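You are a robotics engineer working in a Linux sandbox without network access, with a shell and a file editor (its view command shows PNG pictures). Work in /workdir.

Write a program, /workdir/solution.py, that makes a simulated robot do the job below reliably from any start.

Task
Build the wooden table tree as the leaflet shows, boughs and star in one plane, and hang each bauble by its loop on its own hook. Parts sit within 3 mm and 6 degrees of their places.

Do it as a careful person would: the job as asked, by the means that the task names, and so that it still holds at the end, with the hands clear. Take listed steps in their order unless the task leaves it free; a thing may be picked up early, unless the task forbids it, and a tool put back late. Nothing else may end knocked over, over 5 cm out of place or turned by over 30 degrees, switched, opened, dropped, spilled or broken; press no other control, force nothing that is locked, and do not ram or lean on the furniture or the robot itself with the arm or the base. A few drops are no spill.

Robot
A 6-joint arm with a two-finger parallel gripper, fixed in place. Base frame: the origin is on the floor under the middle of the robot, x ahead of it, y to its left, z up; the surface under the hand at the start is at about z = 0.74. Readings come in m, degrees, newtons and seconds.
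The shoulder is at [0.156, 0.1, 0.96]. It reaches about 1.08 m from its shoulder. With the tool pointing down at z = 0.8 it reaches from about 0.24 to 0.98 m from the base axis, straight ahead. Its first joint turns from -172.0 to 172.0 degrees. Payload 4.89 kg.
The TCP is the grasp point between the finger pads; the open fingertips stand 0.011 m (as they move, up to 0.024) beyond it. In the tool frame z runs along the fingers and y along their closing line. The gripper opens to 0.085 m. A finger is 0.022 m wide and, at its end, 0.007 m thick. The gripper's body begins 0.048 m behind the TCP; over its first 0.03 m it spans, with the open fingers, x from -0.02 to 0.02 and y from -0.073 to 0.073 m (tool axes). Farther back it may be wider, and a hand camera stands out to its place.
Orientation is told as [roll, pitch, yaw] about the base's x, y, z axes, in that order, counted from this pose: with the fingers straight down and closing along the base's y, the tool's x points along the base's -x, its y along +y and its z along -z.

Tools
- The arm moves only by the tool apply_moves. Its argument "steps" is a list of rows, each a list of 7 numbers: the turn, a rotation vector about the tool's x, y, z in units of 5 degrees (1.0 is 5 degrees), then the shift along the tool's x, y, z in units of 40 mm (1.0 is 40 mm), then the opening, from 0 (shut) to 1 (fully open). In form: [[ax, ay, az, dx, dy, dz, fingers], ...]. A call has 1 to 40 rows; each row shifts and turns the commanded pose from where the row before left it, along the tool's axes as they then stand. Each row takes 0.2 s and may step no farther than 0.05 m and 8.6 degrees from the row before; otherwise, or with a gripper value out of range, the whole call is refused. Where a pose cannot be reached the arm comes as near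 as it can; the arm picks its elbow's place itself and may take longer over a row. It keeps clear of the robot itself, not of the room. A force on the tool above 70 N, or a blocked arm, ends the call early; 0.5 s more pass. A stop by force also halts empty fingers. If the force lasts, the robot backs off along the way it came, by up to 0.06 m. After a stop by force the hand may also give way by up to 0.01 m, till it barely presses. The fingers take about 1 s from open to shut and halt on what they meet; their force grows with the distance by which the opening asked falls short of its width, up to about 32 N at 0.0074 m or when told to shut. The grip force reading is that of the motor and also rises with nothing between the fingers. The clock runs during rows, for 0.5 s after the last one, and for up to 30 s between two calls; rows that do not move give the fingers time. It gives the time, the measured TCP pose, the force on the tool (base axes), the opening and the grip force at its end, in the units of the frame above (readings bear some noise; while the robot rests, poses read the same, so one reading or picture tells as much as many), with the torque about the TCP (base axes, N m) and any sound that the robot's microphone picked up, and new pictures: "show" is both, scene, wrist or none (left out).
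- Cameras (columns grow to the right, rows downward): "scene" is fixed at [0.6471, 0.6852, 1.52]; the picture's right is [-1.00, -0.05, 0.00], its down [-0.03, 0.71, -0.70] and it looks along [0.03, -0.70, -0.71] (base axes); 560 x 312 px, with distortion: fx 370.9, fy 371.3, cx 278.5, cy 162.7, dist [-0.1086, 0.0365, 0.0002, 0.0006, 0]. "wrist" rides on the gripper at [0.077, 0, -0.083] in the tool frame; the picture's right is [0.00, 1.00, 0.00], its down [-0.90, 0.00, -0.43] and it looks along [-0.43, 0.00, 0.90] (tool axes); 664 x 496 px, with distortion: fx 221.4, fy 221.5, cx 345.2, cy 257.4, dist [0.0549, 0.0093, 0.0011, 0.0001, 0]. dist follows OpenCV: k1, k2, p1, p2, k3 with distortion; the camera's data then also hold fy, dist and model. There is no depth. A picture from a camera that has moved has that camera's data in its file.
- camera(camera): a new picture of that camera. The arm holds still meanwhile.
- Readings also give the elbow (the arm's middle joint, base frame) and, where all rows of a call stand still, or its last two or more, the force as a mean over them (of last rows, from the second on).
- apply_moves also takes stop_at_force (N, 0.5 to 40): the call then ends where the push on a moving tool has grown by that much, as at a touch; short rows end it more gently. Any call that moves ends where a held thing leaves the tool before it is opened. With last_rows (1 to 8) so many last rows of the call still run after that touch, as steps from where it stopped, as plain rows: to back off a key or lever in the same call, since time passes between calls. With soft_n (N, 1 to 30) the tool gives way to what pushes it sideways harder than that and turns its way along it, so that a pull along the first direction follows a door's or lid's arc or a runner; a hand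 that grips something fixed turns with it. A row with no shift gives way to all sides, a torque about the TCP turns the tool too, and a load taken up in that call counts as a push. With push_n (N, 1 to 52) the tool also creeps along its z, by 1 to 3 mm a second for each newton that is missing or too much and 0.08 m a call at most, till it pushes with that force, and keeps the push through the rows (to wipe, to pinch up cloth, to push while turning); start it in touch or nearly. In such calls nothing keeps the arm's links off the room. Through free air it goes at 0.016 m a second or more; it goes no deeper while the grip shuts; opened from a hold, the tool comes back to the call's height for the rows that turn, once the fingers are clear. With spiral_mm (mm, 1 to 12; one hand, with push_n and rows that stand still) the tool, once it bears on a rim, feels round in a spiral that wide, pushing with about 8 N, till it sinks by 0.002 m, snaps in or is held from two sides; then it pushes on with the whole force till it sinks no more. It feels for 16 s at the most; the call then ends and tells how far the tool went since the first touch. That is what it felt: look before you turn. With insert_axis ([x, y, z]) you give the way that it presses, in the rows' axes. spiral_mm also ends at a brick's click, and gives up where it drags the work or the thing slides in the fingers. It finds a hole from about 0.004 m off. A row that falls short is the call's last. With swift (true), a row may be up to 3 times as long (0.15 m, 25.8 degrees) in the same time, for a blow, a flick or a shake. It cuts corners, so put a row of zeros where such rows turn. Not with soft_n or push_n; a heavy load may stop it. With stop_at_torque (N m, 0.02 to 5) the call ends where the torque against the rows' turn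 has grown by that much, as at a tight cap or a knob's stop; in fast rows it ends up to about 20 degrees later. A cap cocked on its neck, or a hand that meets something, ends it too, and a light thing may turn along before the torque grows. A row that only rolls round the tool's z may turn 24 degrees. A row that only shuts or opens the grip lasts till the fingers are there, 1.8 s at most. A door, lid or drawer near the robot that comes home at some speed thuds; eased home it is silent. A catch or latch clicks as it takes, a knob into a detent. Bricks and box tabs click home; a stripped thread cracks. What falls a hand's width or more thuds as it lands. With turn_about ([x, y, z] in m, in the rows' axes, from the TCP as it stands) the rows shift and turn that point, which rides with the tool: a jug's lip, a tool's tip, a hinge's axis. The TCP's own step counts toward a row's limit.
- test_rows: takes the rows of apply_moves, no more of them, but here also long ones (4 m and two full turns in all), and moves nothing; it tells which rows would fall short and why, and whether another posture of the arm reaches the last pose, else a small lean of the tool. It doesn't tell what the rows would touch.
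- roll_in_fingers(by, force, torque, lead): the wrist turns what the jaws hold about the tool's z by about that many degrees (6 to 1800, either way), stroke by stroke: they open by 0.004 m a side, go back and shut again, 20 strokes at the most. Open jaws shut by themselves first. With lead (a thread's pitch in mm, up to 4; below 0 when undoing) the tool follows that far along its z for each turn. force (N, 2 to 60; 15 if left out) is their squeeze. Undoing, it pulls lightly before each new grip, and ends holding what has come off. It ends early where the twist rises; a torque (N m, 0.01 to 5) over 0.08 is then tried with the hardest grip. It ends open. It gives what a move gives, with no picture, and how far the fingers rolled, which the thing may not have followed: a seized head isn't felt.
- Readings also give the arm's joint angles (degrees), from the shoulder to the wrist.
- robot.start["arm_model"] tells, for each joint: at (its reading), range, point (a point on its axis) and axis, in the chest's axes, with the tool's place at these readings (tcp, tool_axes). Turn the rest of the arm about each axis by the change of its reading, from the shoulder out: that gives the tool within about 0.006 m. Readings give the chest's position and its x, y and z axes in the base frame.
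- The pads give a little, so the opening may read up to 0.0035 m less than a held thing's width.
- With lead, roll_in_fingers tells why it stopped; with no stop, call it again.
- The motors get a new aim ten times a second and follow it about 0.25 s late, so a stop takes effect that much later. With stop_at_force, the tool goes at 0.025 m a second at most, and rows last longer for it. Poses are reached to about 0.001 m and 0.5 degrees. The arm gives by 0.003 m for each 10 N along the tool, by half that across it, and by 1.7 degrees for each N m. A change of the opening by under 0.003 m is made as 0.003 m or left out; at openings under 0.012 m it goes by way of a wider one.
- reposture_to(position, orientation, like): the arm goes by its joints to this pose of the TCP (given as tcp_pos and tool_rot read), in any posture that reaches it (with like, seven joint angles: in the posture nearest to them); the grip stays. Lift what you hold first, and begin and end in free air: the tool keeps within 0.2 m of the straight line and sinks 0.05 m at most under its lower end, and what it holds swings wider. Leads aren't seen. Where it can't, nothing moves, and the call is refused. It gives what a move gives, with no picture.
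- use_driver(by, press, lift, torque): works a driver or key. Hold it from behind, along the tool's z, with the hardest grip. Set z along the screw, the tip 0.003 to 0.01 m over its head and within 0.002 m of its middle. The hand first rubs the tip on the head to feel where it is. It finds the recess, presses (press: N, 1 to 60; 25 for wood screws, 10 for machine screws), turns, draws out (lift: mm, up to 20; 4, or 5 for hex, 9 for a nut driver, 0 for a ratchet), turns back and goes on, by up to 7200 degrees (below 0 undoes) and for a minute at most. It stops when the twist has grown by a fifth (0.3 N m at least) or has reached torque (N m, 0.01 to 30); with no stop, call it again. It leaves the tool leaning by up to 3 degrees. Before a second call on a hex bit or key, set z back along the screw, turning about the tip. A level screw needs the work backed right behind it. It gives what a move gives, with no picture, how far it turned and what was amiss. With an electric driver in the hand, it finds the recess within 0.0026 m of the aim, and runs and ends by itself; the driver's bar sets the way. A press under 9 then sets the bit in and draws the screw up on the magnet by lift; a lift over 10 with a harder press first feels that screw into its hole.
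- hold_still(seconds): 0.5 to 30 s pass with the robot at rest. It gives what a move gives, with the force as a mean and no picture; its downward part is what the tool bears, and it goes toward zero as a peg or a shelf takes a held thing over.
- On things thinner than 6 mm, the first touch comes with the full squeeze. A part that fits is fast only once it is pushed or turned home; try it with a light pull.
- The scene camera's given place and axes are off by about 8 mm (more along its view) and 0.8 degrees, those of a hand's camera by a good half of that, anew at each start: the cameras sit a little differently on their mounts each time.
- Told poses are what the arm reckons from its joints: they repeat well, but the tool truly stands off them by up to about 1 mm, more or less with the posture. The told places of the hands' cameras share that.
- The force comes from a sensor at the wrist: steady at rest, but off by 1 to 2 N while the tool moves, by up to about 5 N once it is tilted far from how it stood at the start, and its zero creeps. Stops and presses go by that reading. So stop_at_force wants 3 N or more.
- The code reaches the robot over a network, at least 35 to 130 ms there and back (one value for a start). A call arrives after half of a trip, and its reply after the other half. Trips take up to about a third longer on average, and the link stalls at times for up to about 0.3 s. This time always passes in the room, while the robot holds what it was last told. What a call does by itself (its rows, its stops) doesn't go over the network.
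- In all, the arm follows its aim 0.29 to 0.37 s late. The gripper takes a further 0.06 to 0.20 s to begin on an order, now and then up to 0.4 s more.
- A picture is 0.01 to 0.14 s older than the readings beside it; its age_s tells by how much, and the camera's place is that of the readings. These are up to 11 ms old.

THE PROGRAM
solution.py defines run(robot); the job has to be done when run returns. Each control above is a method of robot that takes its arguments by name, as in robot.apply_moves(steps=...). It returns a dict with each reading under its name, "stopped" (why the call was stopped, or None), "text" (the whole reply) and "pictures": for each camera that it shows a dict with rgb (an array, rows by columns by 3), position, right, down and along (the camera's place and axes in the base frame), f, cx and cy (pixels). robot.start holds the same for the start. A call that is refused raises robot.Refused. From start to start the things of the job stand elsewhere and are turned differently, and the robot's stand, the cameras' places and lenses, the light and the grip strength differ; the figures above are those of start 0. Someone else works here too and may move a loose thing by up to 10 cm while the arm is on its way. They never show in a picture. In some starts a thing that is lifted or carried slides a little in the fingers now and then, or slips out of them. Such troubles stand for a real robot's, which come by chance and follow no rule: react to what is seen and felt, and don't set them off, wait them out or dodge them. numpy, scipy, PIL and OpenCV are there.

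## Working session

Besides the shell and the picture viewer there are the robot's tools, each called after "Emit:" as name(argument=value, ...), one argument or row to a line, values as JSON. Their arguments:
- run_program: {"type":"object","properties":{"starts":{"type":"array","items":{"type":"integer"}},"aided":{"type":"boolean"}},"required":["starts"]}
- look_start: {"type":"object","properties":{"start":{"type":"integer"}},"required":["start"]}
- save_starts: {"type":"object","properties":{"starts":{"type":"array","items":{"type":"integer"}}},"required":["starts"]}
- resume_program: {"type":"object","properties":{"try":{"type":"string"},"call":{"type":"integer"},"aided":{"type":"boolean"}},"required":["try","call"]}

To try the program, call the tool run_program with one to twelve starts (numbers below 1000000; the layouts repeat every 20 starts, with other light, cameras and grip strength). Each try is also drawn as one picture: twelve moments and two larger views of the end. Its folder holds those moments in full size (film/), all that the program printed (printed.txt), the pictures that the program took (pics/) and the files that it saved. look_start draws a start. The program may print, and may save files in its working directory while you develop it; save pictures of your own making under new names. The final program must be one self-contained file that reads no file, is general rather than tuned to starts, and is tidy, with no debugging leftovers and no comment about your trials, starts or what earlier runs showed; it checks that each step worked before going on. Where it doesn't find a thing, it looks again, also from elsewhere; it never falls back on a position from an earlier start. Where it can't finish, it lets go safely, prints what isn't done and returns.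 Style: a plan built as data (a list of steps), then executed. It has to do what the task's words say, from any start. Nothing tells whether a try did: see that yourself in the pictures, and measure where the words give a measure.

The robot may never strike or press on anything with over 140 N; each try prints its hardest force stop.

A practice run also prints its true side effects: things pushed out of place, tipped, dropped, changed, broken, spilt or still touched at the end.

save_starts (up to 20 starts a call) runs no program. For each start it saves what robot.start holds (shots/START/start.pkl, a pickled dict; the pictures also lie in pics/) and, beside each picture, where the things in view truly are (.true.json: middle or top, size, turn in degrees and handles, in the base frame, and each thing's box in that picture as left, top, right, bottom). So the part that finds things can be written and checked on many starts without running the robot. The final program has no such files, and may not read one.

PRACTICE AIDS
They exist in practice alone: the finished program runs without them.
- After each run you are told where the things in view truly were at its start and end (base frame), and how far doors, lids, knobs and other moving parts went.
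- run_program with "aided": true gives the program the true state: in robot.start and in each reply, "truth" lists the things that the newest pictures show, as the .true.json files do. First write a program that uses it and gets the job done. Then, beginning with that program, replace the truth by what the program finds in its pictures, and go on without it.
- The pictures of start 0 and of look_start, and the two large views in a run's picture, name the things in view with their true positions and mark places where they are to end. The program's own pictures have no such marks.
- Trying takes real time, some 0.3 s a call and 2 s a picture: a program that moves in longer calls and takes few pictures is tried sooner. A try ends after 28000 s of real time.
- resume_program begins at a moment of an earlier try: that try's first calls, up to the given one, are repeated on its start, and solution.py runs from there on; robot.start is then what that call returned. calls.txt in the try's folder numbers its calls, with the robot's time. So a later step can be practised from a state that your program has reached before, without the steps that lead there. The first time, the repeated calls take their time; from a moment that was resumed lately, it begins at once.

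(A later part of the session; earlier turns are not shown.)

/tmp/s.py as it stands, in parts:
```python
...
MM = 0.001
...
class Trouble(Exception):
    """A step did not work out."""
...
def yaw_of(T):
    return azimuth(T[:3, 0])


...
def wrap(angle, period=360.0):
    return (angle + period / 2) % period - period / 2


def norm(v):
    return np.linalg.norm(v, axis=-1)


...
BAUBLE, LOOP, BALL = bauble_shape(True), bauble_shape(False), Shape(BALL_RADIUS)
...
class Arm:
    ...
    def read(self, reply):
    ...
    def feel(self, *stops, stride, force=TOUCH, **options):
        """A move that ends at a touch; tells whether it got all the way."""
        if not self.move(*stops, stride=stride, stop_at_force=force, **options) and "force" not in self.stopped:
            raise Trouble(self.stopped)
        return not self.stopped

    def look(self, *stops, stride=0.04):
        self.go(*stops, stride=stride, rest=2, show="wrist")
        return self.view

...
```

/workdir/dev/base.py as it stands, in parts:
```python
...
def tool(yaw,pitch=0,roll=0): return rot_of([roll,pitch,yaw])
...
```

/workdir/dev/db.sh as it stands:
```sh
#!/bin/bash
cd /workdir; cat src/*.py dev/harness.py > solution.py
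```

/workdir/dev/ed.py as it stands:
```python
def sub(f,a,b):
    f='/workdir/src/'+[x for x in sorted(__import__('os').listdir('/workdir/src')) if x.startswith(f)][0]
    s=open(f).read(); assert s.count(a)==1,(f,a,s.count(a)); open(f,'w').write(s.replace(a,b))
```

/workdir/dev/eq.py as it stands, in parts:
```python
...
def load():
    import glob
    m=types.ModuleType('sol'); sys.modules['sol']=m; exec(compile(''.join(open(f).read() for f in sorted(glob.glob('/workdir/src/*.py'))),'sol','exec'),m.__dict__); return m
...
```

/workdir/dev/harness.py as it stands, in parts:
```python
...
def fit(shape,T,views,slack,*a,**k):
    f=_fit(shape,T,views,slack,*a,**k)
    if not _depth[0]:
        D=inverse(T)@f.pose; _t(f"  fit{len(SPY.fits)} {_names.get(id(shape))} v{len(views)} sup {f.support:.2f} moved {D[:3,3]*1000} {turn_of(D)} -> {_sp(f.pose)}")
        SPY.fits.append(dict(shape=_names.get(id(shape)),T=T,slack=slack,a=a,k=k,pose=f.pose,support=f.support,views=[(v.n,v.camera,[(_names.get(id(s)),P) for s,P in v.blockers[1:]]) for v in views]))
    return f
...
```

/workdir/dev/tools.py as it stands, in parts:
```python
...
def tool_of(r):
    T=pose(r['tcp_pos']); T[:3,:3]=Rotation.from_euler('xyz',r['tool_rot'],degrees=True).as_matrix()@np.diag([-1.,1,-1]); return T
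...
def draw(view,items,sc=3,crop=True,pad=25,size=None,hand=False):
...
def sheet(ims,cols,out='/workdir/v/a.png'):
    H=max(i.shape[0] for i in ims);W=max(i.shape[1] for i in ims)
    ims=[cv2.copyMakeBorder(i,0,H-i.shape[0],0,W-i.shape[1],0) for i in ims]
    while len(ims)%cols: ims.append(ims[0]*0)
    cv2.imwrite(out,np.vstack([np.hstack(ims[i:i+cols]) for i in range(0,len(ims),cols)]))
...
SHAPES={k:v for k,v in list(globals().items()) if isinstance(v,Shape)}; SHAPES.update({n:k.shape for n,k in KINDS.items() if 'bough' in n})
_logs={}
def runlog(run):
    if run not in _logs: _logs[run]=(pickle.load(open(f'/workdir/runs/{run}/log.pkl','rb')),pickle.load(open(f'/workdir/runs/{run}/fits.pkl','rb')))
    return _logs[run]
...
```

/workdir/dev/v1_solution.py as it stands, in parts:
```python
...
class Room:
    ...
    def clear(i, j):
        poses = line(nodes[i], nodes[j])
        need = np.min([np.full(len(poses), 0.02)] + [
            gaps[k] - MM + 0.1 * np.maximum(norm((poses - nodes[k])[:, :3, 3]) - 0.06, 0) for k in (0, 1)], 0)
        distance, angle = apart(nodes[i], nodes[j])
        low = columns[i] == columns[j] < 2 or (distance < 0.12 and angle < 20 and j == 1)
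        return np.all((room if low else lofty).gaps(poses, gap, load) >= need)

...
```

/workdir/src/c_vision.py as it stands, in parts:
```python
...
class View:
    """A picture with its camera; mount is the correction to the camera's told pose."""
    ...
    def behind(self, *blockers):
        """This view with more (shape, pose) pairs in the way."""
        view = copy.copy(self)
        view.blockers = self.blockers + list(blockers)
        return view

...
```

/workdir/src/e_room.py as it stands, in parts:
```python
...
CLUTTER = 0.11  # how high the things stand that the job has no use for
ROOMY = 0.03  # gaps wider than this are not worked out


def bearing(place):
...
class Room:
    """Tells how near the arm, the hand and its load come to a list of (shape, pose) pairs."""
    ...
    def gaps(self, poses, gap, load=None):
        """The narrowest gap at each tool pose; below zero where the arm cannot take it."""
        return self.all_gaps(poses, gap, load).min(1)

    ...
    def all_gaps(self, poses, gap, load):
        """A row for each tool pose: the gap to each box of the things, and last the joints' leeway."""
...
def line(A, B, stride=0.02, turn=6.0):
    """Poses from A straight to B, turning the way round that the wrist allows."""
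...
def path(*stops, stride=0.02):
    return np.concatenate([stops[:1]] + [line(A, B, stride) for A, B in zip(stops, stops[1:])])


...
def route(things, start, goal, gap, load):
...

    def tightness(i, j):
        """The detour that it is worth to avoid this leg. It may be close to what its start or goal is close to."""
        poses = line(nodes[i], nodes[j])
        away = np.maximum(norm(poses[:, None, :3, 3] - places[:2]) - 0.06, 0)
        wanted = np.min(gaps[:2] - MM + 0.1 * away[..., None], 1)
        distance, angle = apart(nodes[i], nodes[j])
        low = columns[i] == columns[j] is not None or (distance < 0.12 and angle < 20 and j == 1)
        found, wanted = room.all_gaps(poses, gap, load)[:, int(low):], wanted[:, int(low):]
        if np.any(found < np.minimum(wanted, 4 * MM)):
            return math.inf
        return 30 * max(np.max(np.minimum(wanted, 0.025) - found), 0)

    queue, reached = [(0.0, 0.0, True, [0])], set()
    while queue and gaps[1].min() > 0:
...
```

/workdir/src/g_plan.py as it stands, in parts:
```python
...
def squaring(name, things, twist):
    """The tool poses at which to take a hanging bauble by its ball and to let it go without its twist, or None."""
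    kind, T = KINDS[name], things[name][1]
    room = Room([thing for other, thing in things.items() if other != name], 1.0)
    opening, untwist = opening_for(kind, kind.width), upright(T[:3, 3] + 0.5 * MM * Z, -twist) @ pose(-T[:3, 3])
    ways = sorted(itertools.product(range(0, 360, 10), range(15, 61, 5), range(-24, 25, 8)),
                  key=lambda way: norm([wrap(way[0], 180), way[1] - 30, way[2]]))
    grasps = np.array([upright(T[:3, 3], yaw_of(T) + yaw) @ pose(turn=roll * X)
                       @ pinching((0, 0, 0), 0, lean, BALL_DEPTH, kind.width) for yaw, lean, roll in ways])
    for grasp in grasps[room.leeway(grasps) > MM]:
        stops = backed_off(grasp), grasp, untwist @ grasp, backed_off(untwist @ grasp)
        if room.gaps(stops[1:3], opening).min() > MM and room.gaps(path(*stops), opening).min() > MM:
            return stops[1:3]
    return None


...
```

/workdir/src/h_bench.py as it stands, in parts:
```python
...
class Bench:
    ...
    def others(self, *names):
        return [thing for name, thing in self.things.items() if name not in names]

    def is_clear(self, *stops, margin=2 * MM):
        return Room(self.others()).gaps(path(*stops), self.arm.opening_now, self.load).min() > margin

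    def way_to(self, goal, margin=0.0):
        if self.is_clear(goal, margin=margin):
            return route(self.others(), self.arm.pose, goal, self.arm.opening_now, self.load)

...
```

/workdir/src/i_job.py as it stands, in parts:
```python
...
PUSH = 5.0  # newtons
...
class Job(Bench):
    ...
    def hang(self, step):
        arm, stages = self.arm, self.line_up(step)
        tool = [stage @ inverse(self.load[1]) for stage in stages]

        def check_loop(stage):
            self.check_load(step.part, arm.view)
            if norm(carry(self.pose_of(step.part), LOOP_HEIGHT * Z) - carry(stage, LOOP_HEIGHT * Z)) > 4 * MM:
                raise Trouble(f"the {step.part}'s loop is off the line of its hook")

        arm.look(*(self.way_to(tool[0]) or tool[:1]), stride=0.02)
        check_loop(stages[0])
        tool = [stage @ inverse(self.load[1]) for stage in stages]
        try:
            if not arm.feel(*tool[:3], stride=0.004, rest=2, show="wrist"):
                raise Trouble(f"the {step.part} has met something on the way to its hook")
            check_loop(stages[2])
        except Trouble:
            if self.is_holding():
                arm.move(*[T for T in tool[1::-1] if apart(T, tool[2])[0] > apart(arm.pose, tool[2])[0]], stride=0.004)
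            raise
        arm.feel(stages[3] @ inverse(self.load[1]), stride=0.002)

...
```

```bash
cd /workdir; ls runs/*/routes.pkl | wc -l; ls -d runs/039_start* | wc -l
cat > /tmp/e.py <<'EOF'
exec(open('dev/ed.py').read())
sub('e_','''    def tightness(i, j):
        """The detour that it is worth to avoid this leg. It may be close to what its start or goal is close to."""
        poses = line(nodes[i], nodes[j])
''','''    def tightness(i, j, stride=0.02):
        """The detour that it is worth to avoid this leg. It may be close to what its start or goal is close to."""
        poses = line(nodes[i], nodes[j], stride)
''')
sub('e_','''            return math.inf
        return 30 *''','''            return math.inf
        if stride > FINE and found[:, :-1].min() < stride:
            return tightness(i, j, FINE)
        return 30 *''')
sub('e_','''ROOMY = 0.03  # gaps wider than this are not worked out
''','''ROOMY = 0.03  # gaps wider than this are not worked out
FINE = 0.004  # poses this far apart along a way cannot have a hook between them
''')
sub('h_','''        return Room(self.others()).gaps(path(*stops), self.arm.opening_now, self.load).min() > margin''',
'''        return Room(self.others()).gaps(path(*stops, stride=FINE), self.arm.opening_now, self.load).min() > margin''')
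sub('g_','room.gaps(path(*stops), opening).min() > MM:','room.gaps(path(*stops, stride=FINE), opening).min() > MM:')
sub('i_','''        arm.look(*(self.way_to(tool[0]) or tool[:1]), stride=0.02)
''','''        if not arm.feel(*(self.way_to(tool[0]) or tool[:1]), stride=0.005, force=PUSH, rest=2, show="wrist"):
            raise Trouble(f"the hand has met something in front of the {step.onto}")
''')
EOF
python /tmp/e.py; cd /tmp; R=$(ls -d /workdir/runs/039_start* | xargs -n1 basename); (timeout 560 python /workdir/dev/replay.py $(echo "$R" | head -6) >/dev/null & timeout 560 python /workdir/dev/replay.py $(echo "$R" | tail -6) > /dev/null; wait); ls /workdir/runs/039*/routes.pkl | wc -l
```

```text
13
12
12
```

```bash
cd /workdir; cat > dev/t82.py <<'EOF'
exec(open('/workdir/dev/tools.py').read())
import time
new=route; src=open('/workdir/backup/src_v8/e_room.py').read(); ns=dict(globals()); exec(src,ns); old=ns['route']
n=ch=lost=0; to=tn=0
for p in sorted(glob.glob('/workdir/runs/039*/routes.pkl'))[int(sys.argv[1])::2]:
    for q in pickle.load(open(p,'rb')):
        a=([(SHAPES[s],T) for s,T in q['things']],q['start'],q['goal'],q['gap'],q['load'] and (SHAPES[q['load'][0]],q['load'][1]))
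        t=time.time(); o=old(*a); to+=time.time()-t; t=time.time(); r=new(*a); tn+=time.time()-t; n+=1
        if o is None: continue
        if r is None or len(r)!=len(o) or not np.allclose(r,o):
            g=lambda w:None if w is None else (len(w),round(Room(a[0]).all_gaps(path(a[1],*w,stride=.002),a[3],a[4])[:,:-1].min()*1000,1),round(sum(norm(np.diff(np.array([a[1]]+w)[:,:3,3],axis=0))),2))
            ch+=1; lost+=r is None; print(p.split('/')[3],q['n'],q['load'] and q['load'][0],g(o),g(r),(Room(a[0]).all_gaps([a[1],a[2]],a[3],a[4])[:,:-1].min(1)*1000).round(1))
print(n,'changed',ch,'lost',lost,f'{to:.0f}s {tn:.0f}s')
EOF
(python dev/t82.py 0 > /tmp/a0.txt &  python dev/t82.py 1 > /tmp/a1.txt; wait); cat /tmp/a0.txt /tmp/a1.txt | tail -50
```

```text
039_start172 140 None (3, np.float64(11.1), np.float64(0.25)) (3, np.float64(13.0), np.float64(0.3)) [15.4 13. ]
039_start172 147 BAUBLE (2, np.float64(3.6), np.float64(0.11)) (2, np.float64(5.5), np.float64(0.12)) [30.   5.5]
039_start172 159 BAUBLE (2, np.float64(3.1), np.float64(0.11)) (2, np.float64(5.5), np.float64(0.14)) [30.   5.5]
039_start172 183 BAUBLE (2, np.float64(3.6), np.float64(0.12)) (2, np.float64(5.5), np.float64(0.12)) [30.   5.5]
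039_start174 96 STAR (4, np.float64(15.4), np.float64(0.43)) (4, np.float64(15.4), np.float64(0.44)) [15.4 30. ]
039_start174 129 BAUBLE (2, np.float64(3.7), np.float64(0.12)) (2, np.float64(4.0), np.float64(0.21)) [22.1  5.5]
039_start174 134 None (3, np.float64(11.8), np.float64(0.25)) (3, np.float64(13.0), np.float64(0.28)) [17.5 13. ]
039_start176 117 BAUBLE (2, np.float64(2.4), np.float64(0.12)) (2, np.float64(5.5), np.float64(0.12)) [30.   5.5]
039_start176 129 BAUBLE (2, np.float64(3.2), np.float64(0.09)) (2, np.float64(5.5), np.float64(0.15)) [30.   5.5]
039_start176 141 BAUBLE (2, np.float64(3.1), np.float64(0.12)) (2, np.float64(5.5), np.float64(0.12)) [30.   5.5]
039_start176 153 BAUBLE (2, np.float64(3.7), np.float64(0.12)) (2, np.float64(5.5), np.float64(0.14)) [30.   5.5]
039_start176 165 BAUBLE (2, np.float64(2.6), np.float64(0.11)) (2, np.float64(5.2), np.float64(0.11)) [30.   5.5]
039_start176 177 BAUBLE (2, np.float64(3.5), np.float64(0.12)) (2, np.float64(5.5), np.float64(0.12)) [30.   5.5]
039_start178 120 BAUBLE (2, np.float64(2.9), np.float64(0.12)) (2, np.float64(4.7), np.float64(0.12)) [30.   5.5]
039_start178 147 BAUBLE (2, np.float64(3.0), np.float64(0.12)) (2, np.float64(5.5), np.float64(0.12)) [30.   5.5]
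039_start178 159 BAUBLE (2, np.float64(3.1), np.float64(0.13)) (2, np.float64(5.3), np.float64(0.14)) [30.   5.5]
039_start178 172 BAUBLE (2, np.float64(3.6), np.float64(0.12)) (2, np.float64(5.5), np.float64(0.12)) [30.   5.5]
039_start178 177 None (2, np.float64(13.0), np.float64(0.26)) (2, np.float64(13.0), np.float64(0.24)) [19.1 13. ]
039_start178 184 BAUBLE (2, np.float64(3.3), np.float64(0.12)) (2, np.float64(5.5), np.float64(0.12)) [30.   5.5]
388 changed 32 lost 0 76s 94s
039_start169 118 BAUBLE (2, np.float64(2.5), np.float64(0.12)) (3, np.float64(5.3), np.float64(0.22)) [30.   5.3]
039_start169 144 BAUBLE (2, np.float64(3.1), np.float64(0.12)) (2, np.float64(5.5), np.float64(0.13)) [30.   5.5]
039_start169 157 BAUBLE (2, np.float64(2.8), np.float64(0.12)) (2, np.float64(5.4), np.float64(0.14)) [30.   5.5]
039_start169 162 None (4, np.float64(13.0), np.float64(0.57)) (4, np.float64(13.0), np.float64(0.73)) [15.1 13. ]
039_start169 183 BAUBLE (2, np.float64(3.1), np.float64(0.12)) (2, np.float64(5.5), np.float64(0.12)) [30.   5.5]
039_start171 119 BAUBLE (2, np.float64(2.9), np.float64(0.11)) (2, np.float64(5.5), np.float64(0.16)) [30.   5.5]
039_start171 130 BAUBLE (2, np.float64(12.1), np.float64(0.13)) (2, np.float64(12.1), np.float64(0.16)) [30.  12.1]
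039_start171 136 None (3, np.float64(11.7), np.float64(0.24)) (3, np.float64(13.0), np.float64(0.27)) [18.3 13. ]
039_start171 143 BAUBLE (2, np.float64(2.7), np.float64(0.12)) (2, np.float64(5.5), np.float64(0.13)) [30.   5.5]
039_start171 167 BAUBLE (2, np.float64(3.0), np.float64(0.11)) (2, np.float64(5.5), np.float64(0.11)) [30.   5.5]
039_start171 179 BAUBLE (2, np.float64(3.5), np.float64(0.12)) (2, np.float64(5.5), np.float64(0.12)) [30.   5.5]
039_start173 29 None (2, np.float64(13.7), np.float64(0.18)) (1, np.float64(13.7), np.float64(0.12)) [13.7 26.1]
039_start173 138 BAUBLE (2, np.float64(2.5), np.float64(0.12)) (2, np.float64(5.5), np.float64(0.13)) [30.   5.5]
039_start173 151 BAUBLE (2, np.float64(2.8), np.float64(0.11)) (2, np.float64(5.5), np.float64(0.12)) [30.   5.5]
039_start173 177 BAUBLE (2, np.float64(3.7), np.float64(0.12)) (2, np.float64(5.5), np.float64(0.12)) [30.   5.5]
039_start175 126 BAUBLE (2, np.float64(2.6), np.float64(0.12)) (4, np.float64(5.4), np.float64(0.17)) [30.   5.5]
039_start175 143 None (4, np.float64(13.0), np.float64(0.78)) (5, np.float64(13.0), np.float64(0.78)) [14.1 13. ]
039_start175 151 BAUBLE (2, np.float64(3.0), np.float64(0.12)) (2, np.float64(5.5), np.float64(0.14)) [30.   5.5]
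039_start175 164 BAUBLE (2, np.float64(3.4), np.float64(0.11)) (2, np.float64(5.5), np.float64(0.12)) [30.   5.5]
039_start175 189 BAUBLE (2, np.float64(3.3), np.float64(0.12)) (2, np.float64(5.3), np.float64(0.12)) [30.   5.5]
039_start177 116 BAUBLE (2, np.float64(3.4), np.float64(0.12)) (2, np.float64(5.5), np.float64(0.13)) [30.   5.5]
039_start177 128 BAUBLE (2, np.float64(2.9), np.float64(0.12)) (3, np.float64(5.3), np.float64(0.22)) [30.   5.5]
039_start177 140 BAUBLE (2, np.float64(3.1), np.float64(0.12)) (2, np.float64(5.5), np.float64(0.14)) [30.   5.5]
039_start177 183 None (2, np.float64(18.8), np.float64(0.11)) (2, np.float64(21.1), np.float64(0.15)) [21.7 21.1]
039_start179 114 None (2, np.float64(12.2), np.float64(0.42)) (2, np.float64(13.0), np.float64(0.43)) [30. 13.]
039_start179 121 BAUBLE (2, np.float64(2.5), np.float64(0.12)) (3, np.float64(5.4), np.float64(0.22)) [30.   5.5]
039_start179 146 BAUBLE (2, np.float64(2.5), np.float64(0.12)) (2, np.float64(5.4), np.float64(0.14)) [30.   5.5]
039_start179 170 BAUBLE (2, np.float64(2.8), np.float64(0.12)) (2, np.float64(4.4), np.float64(0.12)) [30.   5.5]
039_start179 183 BAUBLE (2, np.float64(3.5), np.float64(0.12)) (2, np.float64(4.8), np.float64(0.12)) [30.   5.5]
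383 changed 29 lost 0 110s 132s
```

```bash
cd /workdir; bash dev/db.sh; python -c "import ast;ast.parse(open('solution.py').read())"
```

```text
(no output)
```

Emit:
run_program(
  starts=[221,222,223,225,228,229,230,231,233,239],
  aided=true,
)

```text
start 221: the program ran to its end; ended at 649 s after 225 calls; force stops 0; side effects: none; picture: runs/043_start221/film.png
truly, at the start (base frame, m): round tree foot middle [0.526, 0.037, 0.758], turned -34.0 degrees; stepped tree trunk middle [0.888, 0.033, 0.878], turned -116.0 degrees; tree star middle [0.475, -0.221, 0.802], turned -138.0 degrees; long fir bough middle [0.888, 0.288, 0.757], turned -69.0 degrees; looped red bauble middle [0.378, -0.07, 0.785], turned -138.0 degrees; looped red bauble middle [0.333, -0.11, 0.785], turned -138.0 degrees; medium fir bough middle [0.807, 0.21, 0.757], turned -48.0 degrees; looped silver bauble middle [0.415, -0.111, 0.785], turned -138.0 degrees; looped silver bauble middle [0.371, -0.152, 0.785], turned -138.0 degrees; short fir bough middle [0.694, 0.175, 0.757], turned -84.0 degrees; looped blue bauble middle [0.453, -0.153, 0.785], turned -138.0 degrees; looped blue bauble middle [0.409, -0.193, 0.785], turned -138.0 degrees
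truly, at the end (base frame, m): round tree foot middle [0.526, 0.037, 0.758], turned -35.0 degrees; stepped tree trunk middle [0.526, 0.037, 0.879], turned -125.0 degrees; tree star middle [0.526, 0.037, 1.026], turned 145.0 degrees; long fir bough middle [0.526, 0.037, 0.845], turned -35.0 degrees; looped red bauble middle [0.423, 0.108, 0.81], turned -36.0 degrees; looped red bauble middle [0.628, -0.034, 0.81], turned 143.0 degrees; medium fir bough middle [0.526, 0.037, 0.909], turned -35.0 degrees; looped silver bauble middle [0.451, 0.09, 0.874], turned 143.0 degrees; looped silver bauble middle [0.602, -0.017, 0.874], turned -35.0 degrees; short fir bough middle [0.526, 0.037, 0.973], turned -35.0 degrees; looped blue bauble middle [0.476, 0.072, 0.938], turned 144.0 degrees; looped blue bauble middle [0.576, 0.002, 0.938], turned -35.0 degrees; dimpled bauble board middle [0.415, -0.155, 0.753], turned -138.0 degrees; tree leaflet middle [0.759, -0.269, 0.873], turned -144.0 degrees
The tree is built and its baubles hang.

start 222: the program ran to its end; ended at 574 s after 196 calls; force stops 0; side effects: none; picture: runs/043_start222/film.png
truly, at the start (base frame, m): round tree foot middle [0.62, -0.054, 0.758], turned -74.0 degrees; stepped tree trunk middle [0.805, 0.011, 0.878], turned -133.0 degrees; tree star middle [0.563, -0.31, 0.802], turned -135.0 degrees; long fir bough middle [0.856, 0.173, 0.757], turned -51.0 degrees; looped red bauble middle [0.459, -0.165, 0.785], turned -135.0 degrees; looped red bauble middle [0.416, -0.207, 0.785], turned -135.0 degrees; medium fir bough middle [0.77, 0.167, 0.757], turned -45.0 degrees; looped silver bauble middle [0.498, -0.204, 0.785], turned -135.0 degrees; looped silver bauble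 middle [0.456, -0.247, 0.785], turned -135.0 degrees; short fir bough middle [0.662, 0.164, 0.757], turned -59.0 degrees; looped blue bauble middle [0.538, -0.243, 0.785], turned -135.0 degrees; looped blue bauble middle [0.496, -0.286, 0.785], turned -135.0 degrees
truly, at the end (base frame, m): round tree foot middle [0.62, -0.054, 0.758], turned -74.0 degrees; stepped tree trunk middle [0.62, -0.054, 0.879], turned -75.0 degrees; tree star middle [0.62, -0.054, 1.026], turned 103.0 degrees; long fir bough middle [0.62, -0.054, 0.845], turned -76.0 degrees; looped red bauble middle [0.589, 0.067, 0.81], turned 104.0 degrees; looped red bauble middle [0.651, -0.175, 0.81], turned -80.0 degrees; medium fir bough middle [0.62, -0.054, 0.909], turned -76.0 degrees; looped silver bauble middle [0.597, 0.036, 0.874], turned 105.0 degrees; looped silver bauble middle [0.643, -0.144, 0.875], turned -77.0 degrees; short fir bough middle [0.62, -0.054, 0.973], turned -76.0 degrees; looped blue bauble middle [0.605, 0.005, 0.939], turned 102.0 degrees; looped blue bauble middle [0.634, -0.113, 0.938], turned -76.0 degrees; dimpled bauble board middle [0.498, -0.246, 0.753], turned -135.0 degrees; tree leaflet middle [0.796, -0.291, 0.873], turned -135.0 degrees; trunk holder block middle [0.805, 0.011, 0.755], turned -133.0 degrees
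The tree is built and its baubles hang.

start 223: the program ran to its end; ended at 660 s after 211 calls; force stops 0; side effects: none; picture: runs/043_start223/film.png
truly, at the start (base frame, m): round tree foot middle [0.73, -0.077, 0.758], turned 106.0 degrees; stepped tree trunk middle [0.938, 0.016, 0.878], turned -138.0 degrees; tree star middle [0.569, -0.226, 0.802], turned -121.0 degrees; long fir bough middle [0.993, 0.191, 0.757], turned 107.0 degrees; looped red bauble middle [0.432, -0.11, 0.785], turned -121.0 degrees; looped red bauble middle [0.402, -0.162, 0.785], turned -121.0 degrees; medium fir bough middle [0.807, 0.197, 0.757], turned -50.0 degrees; looped silver bauble middle [0.48, -0.139, 0.785], turned -121.0 degrees; looped silver bauble middle [0.45, -0.19, 0.785], turned -121.0 degrees; short fir bough middle [0.627, 0.098, 0.757], turned 60.0 degrees; looped blue bauble middle [0.529, -0.167, 0.785], turned -121.0 degrees; looped blue bauble middle [0.498, -0.219, 0.785], turned -121.0 degrees
truly, at the end (base frame, m): round tree foot middle [0.729, -0.076, 0.758], turned 106.0 degrees; stepped tree trunk middle [0.729, -0.076, 0.879], turned -165.0 degrees; tree star middle [0.729, -0.076, 1.026], turned -166.0 degrees; long fir bough middle [0.729, -0.076, 0.845], turned -165.0 degrees; looped red bauble middle [0.609, -0.109, 0.81], turned -165.0 degrees; looped red bauble middle [0.85, -0.043, 0.81], turned 14.0 degrees; medium fir bough middle [0.729, -0.076, 0.909], turned 15.0 degrees; looped silver bauble middle [0.64, -0.1, 0.874], turned -166.0 degrees; looped silver bauble middle [0.819, -0.051, 0.874], turned 14.0 degrees; short fir bough middle [0.729, -0.076, 0.973], turned 14.0 degrees; looped blue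 bauble middle [0.789, -0.06, 0.938], turned 15.0 degrees; looped blue bauble middle [0.671, -0.091, 0.938], turned -165.0 degrees; trunk holder block middle [0.938, 0.016, 0.755], turned -138.0 degrees; tree leaflet middle [0.869, -0.274, 0.873], turned -135.0 degrees; dimpled bauble board middle [0.49, -0.179, 0.753], turned -121.0 degrees
The tree is built and its baubles hang.

start 225: the program ran to its end; ended at 609 s after 200 calls; force stops 0; side effects: none; picture: runs/043_start225/film.png
truly, at the start (base frame, m): round tree foot middle [0.33, -0.472, 0.758], turned 138.0 degrees; stepped tree trunk middle [0.524, -0.571, 0.878], turned -151.0 degrees; tree star middle [0.132, -0.665, 0.802], turned -173.0 degrees; long fir bough middle [0.723, -0.547, 0.757], turned -113.0 degrees; looped red bauble middle [0.14, -0.486, 0.785], turned -173.0 degrees; looped red bauble middle [0.08, -0.493, 0.785], turned -173.0 degrees; medium fir bough middle [0.63, -0.469, 0.757], turned -90.0 degrees; looped silver bauble middle [0.147, -0.542, 0.785], turned -173.0 degrees; looped silver bauble middle [0.087, -0.549, 0.785], turned -173.0 degrees; short fir bough middle [0.533, -0.404, 0.757], turned 72.0 degrees; looped blue bauble middle [0.154, -0.597, 0.785], turned -173.0 degrees; looped blue bauble middle [0.094, -0.605, 0.785], turned -173.0 degrees; trunk holder block middle [0.524, -0.571, 0.755], turned -151.0 degrees; dimpled bauble board middle [0.12, -0.574, 0.753], turned -173.0 degrees; tree leaflet middle [0.308, -0.819, 0.873], turned 180.0 degrees
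truly, at the end (base frame, m): round tree foot middle [0.33, -0.472, 0.758], turned 138.0 degrees; stepped tree trunk middle [0.33, -0.472, 0.879], turned -133.0 degrees; tree star middle [0.329, -0.472, 1.026], turned -44.0 degrees; long fir bough middle [0.33, -0.472, 0.845], turned -43.0 degrees; looped red bauble middle [0.238, -0.386, 0.81], turned -37.0 degrees; looped red bauble middle [0.422, -0.556, 0.81], turned 134.0 degrees; medium fir bough middle [0.33, -0.472, 0.909], turned -43.0 degrees; looped silver bauble middle [0.261, -0.409, 0.874], turned 137.0 degrees; looped silver bauble middle [0.398, -0.535, 0.874], turned 137.0 degrees; short fir bough middle [0.33, -0.472, 0.973], turned 137.0 degrees; looped blue bauble middle [0.285, -0.431, 0.938], turned 135.0 degrees; looped blue bauble middle [0.374, -0.514, 0.938], turned 137.0 degrees; trunk holder block middle [0.524, -0.571, 0.755], turned -151.0 degrees
The tree is built and its baubles hang.

start 228: the program ran to its end; ended at 650 s after 214 calls; force stops 0; side effects: none; picture: runs/043_start228/film.png
truly, at the start (base frame, m): round tree foot middle [0.647, -0.014, 0.758], turned -138.0 degrees; stepped tree trunk middle [0.945, -0.034, 0.878], turned -142.0 degrees; tree star middle [0.488, -0.224, 0.802], turned -145.0 degrees; long fir bough middle [0.859, 0.256, 0.757], turned -52.0 degrees; looped red bauble middle [0.411, -0.062, 0.785], turned -145.0 degrees; looped red bauble middle [0.362, -0.097, 0.785], turned -145.0 degrees; medium fir bough middle [0.83, 0.171, 0.757], turned -55.0 degrees; looped silver bauble middle [0.443, -0.108, 0.785], turned -145.0 degrees; looped silver bauble middle [0.394, -0.142, 0.785], turned -145.0 degrees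; short fir bough middle [0.692, 0.141, 0.757], turned -58.0 degrees; looped blue bauble middle [0.475, -0.154, 0.785], turned -145.0 degrees; looped blue bauble middle [0.426, -0.188, 0.785], turned -145.0 degrees; dimpled bauble board middle [0.435, -0.149, 0.753], turned -145.0 degrees; tree leaflet middle [0.746, -0.241, 0.873], turned -128.0 degrees
truly, at the end (base frame, m): round tree foot middle [0.648, -0.014, 0.758], turned -139.0 degrees; stepped tree trunk middle [0.648, -0.014, 0.879], turned -48.0 degrees; tree star middle [0.648, -0.014, 1.026], turned -137.0 degrees; long fir bough middle [0.648, -0.014, 0.845], turned 42.0 degrees; looped red bauble middle [0.556, -0.098, 0.81], turned 42.0 degrees; looped red bauble middle [0.74, 0.07, 0.81], turned -136.0 degrees; medium fir bough middle [0.648, -0.014, 0.909], turned 42.0 degrees; looped silver bauble middle [0.58, -0.076, 0.874], turned -138.0 degrees; looped silver bauble middle [0.717, 0.049, 0.874], turned -140.0 degrees; short fir bough middle [0.648, -0.014, 0.973], turned 43.0 degrees; looped blue bauble middle [0.603, -0.054, 0.938], turned -139.0 degrees; looped blue bauble middle [0.693, 0.028, 0.938], turned 43.0 degrees; dimpled bauble board middle [0.436, -0.15, 0.753], turned -145.0 degrees; tree leaflet middle [0.746, -0.241, 0.873], turned -128.0 degrees
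Setback: the red bauble 2 stays 8 degrees askew on its hook.
The tree is built and its baubles hang.

start 229: the program ran to its end; ended at 653 s after 200 calls; force stops 0; side effects: none; picture: runs/043_start229/film.png
truly, at the start (base frame, m): round tree foot middle [0.633, -0.118, 0.758], turned -68.0 degrees; stepped tree trunk middle [0.822, -0.04, 0.878], turned -130.0 degrees; tree star middle [0.54, -0.307, 0.802], turned -137.0 degrees; long fir bough middle [0.893, 0.156, 0.757], turned -38.0 degrees; looped red bauble middle [0.44, -0.158, 0.785], turned -137.0 degrees; looped red bauble middle [0.396, -0.199, 0.785], turned -137.0 degrees; medium fir bough middle [0.813, 0.114, 0.757], turned -29.0 degrees; looped silver bauble middle [0.478, -0.199, 0.785], turned -137.0 degrees; looped silver bauble middle [0.435, -0.24, 0.785], turned -137.0 degrees; short fir bough middle [0.581, 0.084, 0.757], turned 29.0 degrees; looped blue bauble middle [0.517, -0.239, 0.785], turned -137.0 degrees; looped blue bauble middle [0.473, -0.281, 0.785], turned -137.0 degrees; dimpled bauble board middle [0.476, -0.24, 0.753], turned -137.0 degrees; tree leaflet middle [0.796, -0.29, 0.873], turned -135.0 degrees; trunk holder block middle [0.822, -0.04, 0.755], turned -130.0 degrees
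truly, at the end (base frame, m): round tree foot middle [0.633, -0.118, 0.758], turned -68.0 degrees; stepped tree trunk middle [0.633, -0.118, 0.879], turned -69.0 degrees; tree star middle [0.633, -0.119, 1.026], turned -158.0 degrees; long fir bough middle [0.633, -0.118, 0.845], turned 21.0 degrees; looped red bauble middle [0.516, -0.163, 0.81], turned -159.0 degrees; looped red bauble middle [0.749, -0.074, 0.81], turned 17.0 degrees; medium fir bough middle [0.633, -0.118, 0.909], turned 22.0 degrees; looped silver bauble middle [0.546, -0.153, 0.874], turned -158.0 degrees; looped silver bauble middle [0.719, -0.084, 0.874], turned 23.0 degrees; short fir bough middle [0.633, -0.119, 0.973], turned 21.0 degrees; looped blue bauble middle [0.69, -0.097, 0.938], turned 21.0 degrees; looped blue bauble middle [0.576, -0.14, 0.938], turned -160.0 degrees; trunk holder block middle [0.822, -0.04, 0.755], turned -130.0 degrees; dimpled bauble board middle [0.476, -0.24, 0.753], turned -137.0 degrees; tree leaflet middle [0.796, -0.29, 0.873], turned -135.0 degrees
The tree is built and its baubles hang.

start 230: the program ran to its end; ended at 620 s after 200 calls; force stops 0; side effects: none; picture: runs/043_start230/film.png
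truly, at the start (base frame, m): round tree foot middle [0.554, -0.127, 0.758], turned -51.0 degrees; stepped tree trunk middle [0.899, -0.095, 0.878], turned -107.0 degrees; tree star middle [0.453, -0.309, 0.802], turned -135.0 degrees; long fir bough middle [0.965, 0.092, 0.757], turned -46.0 degrees; looped red bauble middle [0.349, -0.163, 0.785], turned -135.0 degrees; looped red bauble middle [0.306, -0.205, 0.785], turned -135.0 degrees; medium fir bough middle [0.782, 0.117, 0.757], turned 164.0 degrees; looped silver bauble middle [0.388, -0.202, 0.785], turned -135.0 degrees; looped silver bauble middle [0.346, -0.245, 0.785], turned -135.0 degrees; short fir bough middle [0.715, 0.008, 0.757], turned -36.0 degrees; looped blue bauble middle [0.428, -0.242, 0.785], turned -135.0 degrees; looped blue bauble middle [0.386, -0.284, 0.785], turned -135.0 degrees; dimpled bauble board middle [0.388, -0.244, 0.753], turned -135.0 degrees; trunk holder block middle [0.899, -0.095, 0.755], turned -107.0 degrees
truly, at the end (base frame, m): round tree foot middle [0.554, -0.127, 0.758], turned -51.0 degrees; stepped tree trunk middle [0.554, -0.127, 0.879], turned -141.0 degrees; tree star middle [0.554, -0.127, 1.026], turned -141.0 degrees; long fir bough middle [0.554, -0.127, 0.845], turned 38.0 degrees; looped red bauble middle [0.456, -0.205, 0.81], turned -145.0 degrees; looped red bauble middle [0.651, -0.05, 0.81], turned 38.0 degrees; medium fir bough middle [0.554, -0.127, 0.909], turned -141.0 degrees; looped silver bauble middle [0.481, -0.185, 0.874], turned -142.0 degrees; looped silver bauble middle [0.627, -0.069, 0.874], turned 39.0 degrees; short fir bough middle [0.554, -0.128, 0.973], turned -141.0 degrees; looped blue bauble middle [0.601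, -0.089, 0.938], turned 39.0 degrees; looped blue bauble middle [0.506, -0.166, 0.938], turned -142.0 degrees; dimpled bauble board middle [0.388, -0.244, 0.753], turned -135.0 degrees
The tree is built and its baubles hang.

start 231: the program ran to its end; ended at 588 s after 197 calls; force stops 0; side effects: none; picture: runs/043_start231/film.png
truly, at the start (base frame, m): round tree foot middle [0.653, -0.209, 0.758], turned 177.0 degrees; stepped tree trunk middle [0.888, -0.113, 0.878], turned -172.0 degrees; tree star middle [0.526, -0.384, 0.802], turned -137.0 degrees; long fir bough middle [0.942, 0.04, 0.757], turned -55.0 degrees; looped red bauble middle [0.428, -0.234, 0.785], turned -137.0 degrees; looped red bauble middle [0.384, -0.275, 0.785], turned -137.0 degrees; medium fir bough middle [0.761, 0.076, 0.757], turned -45.0 degrees; looped silver bauble middle [0.466, -0.275, 0.785], turned -137.0 degrees; looped silver bauble middle [0.422, -0.316, 0.785], turned -137.0 degrees; short fir bough middle [0.696, 0.013, 0.757], turned 168.0 degrees; looped blue bauble middle [0.504, -0.316, 0.785], turned -137.0 degrees; looped blue bauble middle [0.46, -0.357, 0.785], turned -137.0 degrees
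truly, at the end (base frame, m): round tree foot middle [0.653, -0.209, 0.758], turned 176.0 degrees; stepped tree trunk middle [0.653, -0.209, 0.879], turned 175.0 degrees; tree star middle [0.653, -0.209, 1.026], turned 86.0 degrees; long fir bough middle [0.653, -0.209, 0.845], turned -95.0 degrees; looped red bauble middle [0.665, -0.085, 0.81], turned 85.0 degrees; looped red bauble middle [0.643, -0.333, 0.811], turned -97.0 degrees; medium fir bough middle [0.653, -0.209, 0.909], turned -95.0 degrees; looped silver bauble middle [0.661, -0.117, 0.874], turned 84.0 degrees; looped silver bauble middle [0.646, -0.302, 0.874], turned -96.0 degrees; short fir bough middle [0.653, -0.209, 0.973], turned 85.0 degrees; looped blue bauble middle [0.657, -0.149, 0.939], turned 84.0 degrees; looped blue bauble middle [0.648, -0.27, 0.938], turned -96.0 degrees; dimpled bauble board middle [0.463, -0.316, 0.753], turned -137.0 degrees; tree leaflet middle [0.774, -0.431, 0.873], turned -136.0 degrees
The tree is built and its baubles hang.

start 233: the program ran to its end; ended at 653 s after 199 calls; force stops 0; side effects: none; picture: runs/043_start233/film.png
truly, at the start (base frame, m): round tree foot middle [0.273, -0.504, 0.758], turned -162.0 degrees; stepped tree trunk middle [0.474, -0.698, 0.878], turned -168.0 degrees; tree star middle [0.054, -0.553, 0.802], turned 180.0 degrees; long fir bough middle [0.576, -0.542, 0.757], turned 97.0 degrees; looped red bauble middle [0.084, -0.376, 0.785], turned 180.0 degrees; looped red bauble middle [0.024, -0.376, 0.785], turned 180.0 degrees; medium fir bough middle [0.506, -0.512, 0.757], turned -95.0 degrees; looped silver bauble middle [0.084, -0.432, 0.785], turned 180.0 degrees; looped silver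 bauble middle [0.024, -0.432, 0.785], turned 180.0 degrees; short fir bough middle [0.424, -0.469, 0.757], turned -102.0 degrees; looped blue bauble middle [0.084, -0.488, 0.785], turned 180.0 degrees; looped blue bauble middle [0.024, -0.488, 0.785], turned 180.0 degrees; capless gold bauble middle [0.761, -0.38, 0.782], turned 180.0 degrees
truly, at the end (base frame, m): round tree foot middle [0.272, -0.504, 0.758], turned -162.0 degrees; stepped tree trunk middle [0.272, -0.503, 0.879], turned -161.0 degrees; tree star middle [0.273, -0.503, 1.026], turned 19.0 degrees; long fir bough middle [0.273, -0.503, 0.845], turned -162.0 degrees; looped red bauble middle [0.154, -0.543, 0.81], turned 19.0 degrees; looped red bauble middle [0.391, -0.464, 0.81], turned -160.0 degrees; medium fir bough middle [0.272, -0.503, 0.909], turned 19.0 degrees; looped silver bauble middle [0.184, -0.533, 0.874], turned 18.0 degrees; looped silver bauble middle [0.361, -0.473, 0.874], turned -162.0 degrees; short fir bough middle [0.273, -0.503, 0.973], turned 18.0 degrees; looped blue bauble middle [0.214, -0.522, 0.938], turned 19.0 degrees; looped blue bauble middle [0.331, -0.484, 0.938], turned -162.0 degrees; dimpled bauble board middle [0.054, -0.461, 0.753], turned 180.0 degrees; tree leaflet middle [0.166, -0.782, 0.873], turned 177.0 degrees
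Setback: the blue bauble 1's loop is off the line of its hook.
The tree is built and its baubles hang.

start 239: the program ran to its end; ended at 612 s after 201 calls; force stops 0; side effects: none; picture: runs/043_start239/film.png
truly, at the start (base frame, m): round tree foot middle [0.541, -0.544, 0.758], turned 24.0 degrees; stepped tree trunk middle [0.746, -0.42, 0.878], turned -125.0 degrees; tree star middle [0.428, -0.724, 0.802], turned -134.0 degrees; long fir bough middle [0.869, -0.28, 0.757], turned -60.0 degrees; looped red bauble middle [0.322, -0.579, 0.785], turned -134.0 degrees; looped red bauble middle [0.28, -0.622, 0.785], turned -134.0 degrees; medium fir bough middle [0.769, -0.326, 0.757], turned -42.0 degrees; looped silver bauble middle [0.362, -0.618, 0.785], turned -134.0 degrees; looped silver bauble middle [0.32, -0.661, 0.785], turned -134.0 degrees; short fir bough middle [0.584, -0.323, 0.757], turned 172.0 degrees; looped blue bauble middle [0.402, -0.657, 0.785], turned -134.0 degrees; looped blue bauble middle [0.361, -0.7, 0.785], turned -134.0 degrees; capless gold bauble middle [0.807, -0.013, 0.782], turned -135.0 degrees; capless red bauble middle [0.858, 0.038, 0.782], turned -135.0 degrees; capless gold bauble middle [0.851, -0.057, 0.782], turned -135.0 degrees; capless red bauble middle [0.902, -0.006, 0.782], turned -135.0 degrees
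truly, at the end (base frame, m): round tree foot middle [0.541, -0.544, 0.758], turned 24.0 degrees; stepped tree trunk middle [0.541, -0.544, 0.879], turned -157.0 degrees; tree star middle [0.541, -0.544, 1.026], turned 22.0 degrees; long fir bough middle [0.541, -0.544, 0.845], turned 23.0 degrees; looped red bauble middle [0.426, -0.593, 0.811], turned 22.0 degrees; looped red bauble middle [0.656, -0.495, 0.81], turned -157.0 degrees; medium fir bough middle [0.541, -0.544, 0.909], turned 23.0 degrees; looped silver bauble middle [0.455, -0.579, 0.874], turned -156.0 degrees; looped silver bauble middle [0.627, -0.509, 0.874], turned 25.0 degrees; short fir bough middle [0.541, -0.544, 0.973], turned -157.0 degrees; looped blue bauble middle [0.485, -0.567, 0.938], turned -158.0 degrees; looped blue bauble middle [0.597, -0.521, 0.938], turned 23.0 degrees; trunk holder block middle [0.746, -0.42, 0.755], turned -125.0 degrees; tree leaflet middle [0.67, -0.739, 0.873], turned -136.0 degrees; dimpled bauble board middle [0.363, -0.661, 0.753], turned -134.0 degrees
The tree is built and its baubles hang.
```

```bash
cd /workdir; python dev/t79.py 043 > /tmp/o.txt; grep -e "->\|~~\|!!\|loop\|UNSEEN" /tmp/o.txt | cut -c1-220 | sed 's/043_start//'; python - <<'EOF'
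import re
E=[]
for l in open('/tmp/o.txt'):
    for m in re.finditer(r'L2 +(\S+) \( *(\S+)\) (\S+)',l):
        e=float(m[1])-float(m[2]); E.append(float(m[3]))
        if abs(e)>2.4: print(l.strip()[:150])
print(sorted(E)[:10])
EOF
awk '/== let_go red bauble 2/{f=1} /== take silver bauble 1/{f=0} f' runs/043_start228/trace.txt | cut -c1-170 | grep -v "twist"
```

```text
      ~~ tight #2 [('joints', -19, -23)] 63
221 red 2 | L2   4.6 (  3) 0.71 ->-10.   8. -30.] 0.2s | L2  -1.5 ( -2) 0.76
221 silver 1 | L2   7.1 (  0) 0.72 ->-180.    0.  -30.] 0.2s | L2  -5.6 ( -6) 0.84 ->[180.   0. -30.] 0.2s | L2  -0.8 ( -2) 0.83
223 silver 2 | L2   5.0 (  5) 0.88 ->180.   8. -25.] 0.2s | L2  -2.2 ( -1) 0.89
228 red 2 | L2  -9.0 (  2) 0.77 ->[ 20.   8. -50.] 0.6s | L2  10.0 ( 12) 0.79 ->[ 10.   8. -50.] 0.4s | L2   7.8 (  2) 0.69
      !! hang: the blue bauble 1's loop is off the line of its hook
loop 66 2.21 11.0
043_start221 silver 1 | L2   7.1 (  0) 0.72 ->-180.    0.  -30.] 0.2s | L2  -5.6 ( -6) 0.84 ->[180.   0. -30.] 0.2s | L2  -0.8 ( -2) 0.83
043_start223 blue 1 | L2  -1.9 (  1) 0.82
043_start228 red 2 | L2  -9.0 (  2) 0.77 ->[ 20.   8. -50.] 0.6s | L2  10.0 ( 12) 0.79 ->[ 10.   8. -50.] 0.4s | L2   7.8 (  2) 0.69
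043_start228 red 2 | L2  -9.0 (  2) 0.77 ->[ 20.   8. -50.] 0.6s | L2  10.0 ( 12) 0.79 ->[ 10.   8. -50.] 0.4s | L2   7.8 (  2) 0.69
043_start229 red 2 | L2  -1.1 ( -4) 0.82
043_start231 red 2 | L2   1.4 ( -2) 0.64
043_start239 red 1 | L2  -3.5 ( -1) 0.57
[0.55, 0.57, 0.64, 0.65, 0.65, 0.67, 0.68, 0.69, 0.7, 0.7]
== let_go red bauble 2 after #134
    #135 t=426.9 2r  [747.4  74.5 819.2] F[-2.2, -0.9, 2.3] gap 0.042   
    #136 t=429.2 8r {'show': 'wrist'} [767.6 114.1 859.3] F[-2.0, -1.0, 2.0] gap 0.042   
  fit89 BAUBLE v1 sup 0.76 moved [ 0.36  0.16 -1.19] [ 0.59  1.87 -0.57] -> [740.26  69.96 800.22] yaw -138.13 up [-1.9  -0.28]
    #137 t=431.2 6r {'show': 'wrist'} [704.9 161.7 845.4] F[-1.9, -1.4, 2.4] gap 0.042   
    #138 t=432.5 3r {'show': 'wrist'} [704.9 161.7 845.4] F[-1.9, -1.3, 2.1] gap 0.042   
  fit90 BAUBLE v2 sup 0.76 moved [ 0.81  1.12 -1.27] [-1.14 -1.19 -8.35] -> [740.58  68.95 800.15] yaw -145.93 up [1.53 0.37]
  fit91 BAUBLE v2 sup 0.77 moved [ 0.85  0.86 -0.42] [-0.14 -0.31 -0.62] -> [740.34  67.75 799.75] yaw -146.55 up [1.87 0.43]
  squaring red bauble 2 -9.0 [ 20.   8. -50.] 0.6s
    #139 t=434.3 2r  [768.  117.6 852.7] F[-2.1, -1.5, 2.0] gap 0.042   
    #140 t=437.4 12r {'stop_at_force': 3.5} [745.2  77.9 815.3] F[-2.1, -1.0, 2.2] gap 0.042   
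    #141 t=439.1 2r  [745.2  77.9 815.3] F[-1.7, -1.2, 1.9] gap 0.0276   
    #142 t=440.1 2r {'stop_at_force': 3.5} [743.7  77.9 815.6] F[-1.8, -1.5, 2.7] gap 0.0276   
    #143 t=441.6 2r  [743.7  78.  815.6] F[-2.0, -1.3, 2.2] gap 0.042   
    #144 t=443.2 5r  [759.4 121.7 853.2] F[-2.4, -1.5, 2.2] gap 0.042   
    #145 t=445.1 6r {'show': 'wrist'} [830.   84.3 864.6] F[-2.5, -1.2, 2.5] gap 0.042   
    #146 t=447.2 7r {'show': 'wrist'} [689.2 158.  842.1] F[-1.8, -1.5, 3.0] gap 0.042   
  fit92 BAUBLE v2 sup 0.75 moved [-0.01 -0.55 -0.59] [-0.57 -0.52  6.17] -> [740.06  70.74 800.82] yaw -131.42 up [0.65 0.51]
  fit93 BAUBLE v2 sup 0.79 moved [ 0.04 -0.01 -0.05] [-0.45 -0.35  3.87] -> [740.02  70.71 800.77] yaw -127.54 up [1.22 0.49]
  squaring red bauble 2 10.0 [ 10.   8. -50.] 0.4s
    #147 t=449.8 2r  [759.6 124.9 854.4] F[-2.6, -1.6, 2.2] gap 0.042   
    #148 t=453.9 13r {'stop_at_force': 3.5} [743.7  81.3 815.8] F[-2.3, -1.0, 2.9] gap 0.042   
    #149 t=455.6 2r  [743.7  82.5 815.7] F[-2.4, -1.2, 3.1] gap 0.0281   
    #150 t=456.6 2r {'stop_at_force': 3.5} [744.2  79.9 816.9] F[-1.5, -1.1, 1.9] gap 0.0281   
    #151 t=458.1 2r  [744.2  80.  816.4] F[-1.7, -1.1, 1.9] gap 0.0424   
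    #152 t=459.9 6r  [768.3 120.2 854.8] F[-2.6, -1.4, 1.5] gap 0.0424   
    #153 t=461.8 6r {'show': 'wrist'} [811.6  85.5 862.6] F[-1.9, -0.9, 1.9] gap 0.0424   
    #154 t=463.7 6r {'show': 'wrist'} [706.4 169.  844. ] F[-2.0, -1.0, 1.5] gap 0.0424   
  fit94 BAUBLE v2 sup 0.71 moved [ 0.07 -0.   -0.58] [-0.38 -0.54  3.76] -> [740.37  70.28 800.83] yaw -133.83 up [0.55 0.64]
  fit95 BAUBLE v2 sup 0.69 moved [ 0.17 -0.02 -0.1 ] [ 0.11 -0.17  4.05] -> [740.24  70.17 800.73] yaw -129.78 up [0.58 0.84]
  way hang silver bauble 1 cost 0.17 lean 30 grip [ 4.89 -0.   18.03] att [0. 0. 0.] 0.2s
```

```bash
cd /workdir; grep "225 red 1" /tmp/o.txt | cut -c1-100; cat > dev/t83.py <<'EOF'
exec(open('/workdir/dev/tools.py').read())
import re
# dataset of twist measurements -> /tmp/twist.pkl (cropped pictures are not needed; keep views light)
D=[]
for run in sorted(os.path.basename(p) for p in glob.glob('/workdir/runs/0*_start*') if os.path.basename(p)[:3] in sys.argv[1:]):
    L,F=runlog(run); tr=open(f'/workdir/runs/{run}/trace.txt').read().split('\n'); last=None
    for i,l in enumerate(tr):
        if m:=re.match(r'  fit(\d+) BAUBLE v1',l): last=int(m[1])
        if (m:=re.match(r'  twist (\w+) bauble (\d) (\S+) ok (\w+) views (\[.*\])',l)) and ('glance' in tr[i+1] if '041' in run else 'twist' not in tr[i-2]):
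            k=int(re.match(r'  fit(\d+)',tr[i-1])[1]); f=F[k]; ns=[v[0] for v in f['views']]
            T=[t for n in ns for t in L[n].get('truth',[])]; b=[t for t in T if 'looped' in t['name'] and norm(np.array(t['centre'])-f['T'][:3,3])<.02]
            vs=list(f['views'])+[v for v in F[last]['views'] if len(F[last]['views'])==1 and v[0]==min(ns)-1 and len(ns)==2]
            if b: D.append(dict(run=run,part=m[1]+m[2],T=f['T'],true=b[0],k=k,views=[({x:L[n][x] for x in ('tcp_pos','tool_rot','finger_gap')},L[n]['pictures']['wrist'],cam,bl,n) for n,cam,bl in vs]))
    _logs.clear()
pickle.dump(D,open('/tmp/twist.pkl','wb')); print(len(D),sum(len(d['views'])==3 for d in D))
EOF
python dev/t83.py 041 042 043
cat > dev/t84.py <<'EOF'
exec(open('/workdir/dev/tools.py').read())
D=pickle.load(open('/tmp/twist.pkl','rb'))
def vs(d):
    V=[]
    for r,p,cam,bl,n in d['views']:
        v=View(p,None,tool_of(r),r['finger_gap']); v.camera=cam; v.n=n; V.append(v.behind(*[(SHAPES[s],P) for s,P in bl if s]))
    return V
S=(2,2,1,2,2,12)
def twice(T,V): return fit(BAUBLE,fit(BAUBLE,T,V,S).pose,V,S).pose
def evaluate(variants,only=None):
    E={k:[] for k in variants}
    for d in D:
        V=vs(d)
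        for k,g in variants.items(): E[k].append(wrap(yaw_of(g(d['T'],V))-d['true']['yaw'],180))
    for k,e in E.items():
        e=np.array(e); print(f'{k:24s} rms {np.sqrt(np.mean(e**2)):.2f} med {np.median(np.abs(e)):.2f} >2.5: {np.sum(np.abs(e)>2.5)}',[(int(i),round(e[i])) for i in np.flatnonzero(np.abs(e)>3.5)],flush=True)
if __name__=='__main__':
    evaluate({'twice2':lambda T,V:twice(T,V[:2]),'twice3':lambda T,V:twice(T,V)})
EOF
time python dev/t84.py
```

```text
043_start225 red 1 | L2   3.8 (  6) 0.72
160 128
twice2                   rms 1.67 med 0.73 >2.5: 10 [(97, 6), (123, -12), (125, 6)]
twice3                   rms 1.33 med 0.79 >2.5: 8 [(121, -4), (125, 6)]
real	0m28.279s
user	0m28.121s
sys	0m0.260s
```

```bash
cd /workdir; cat > /tmp/v.py <<'EOF'
exec(open('/workdir/dev/t84.py').read().split("if __name__")[0])
ims=[]
for i in (97,123,125,121):
    d=D[i]; V=vs(d); P=twice(d['T'],V[:2])
    for v in (V+V)[:3]:
        im=np.ascontiguousarray(draw(v,[(LOOP,P)],sc=8,size=300,pad=12)[::-1,::-1]); cv2.putText(im,f"{i} #{v.n}",(3,14),0,0.5,(255,255,0),1); ims.append(im)
sheet(ims,3)
EOF
python /tmp/v.py
```

```text
(no output)
```

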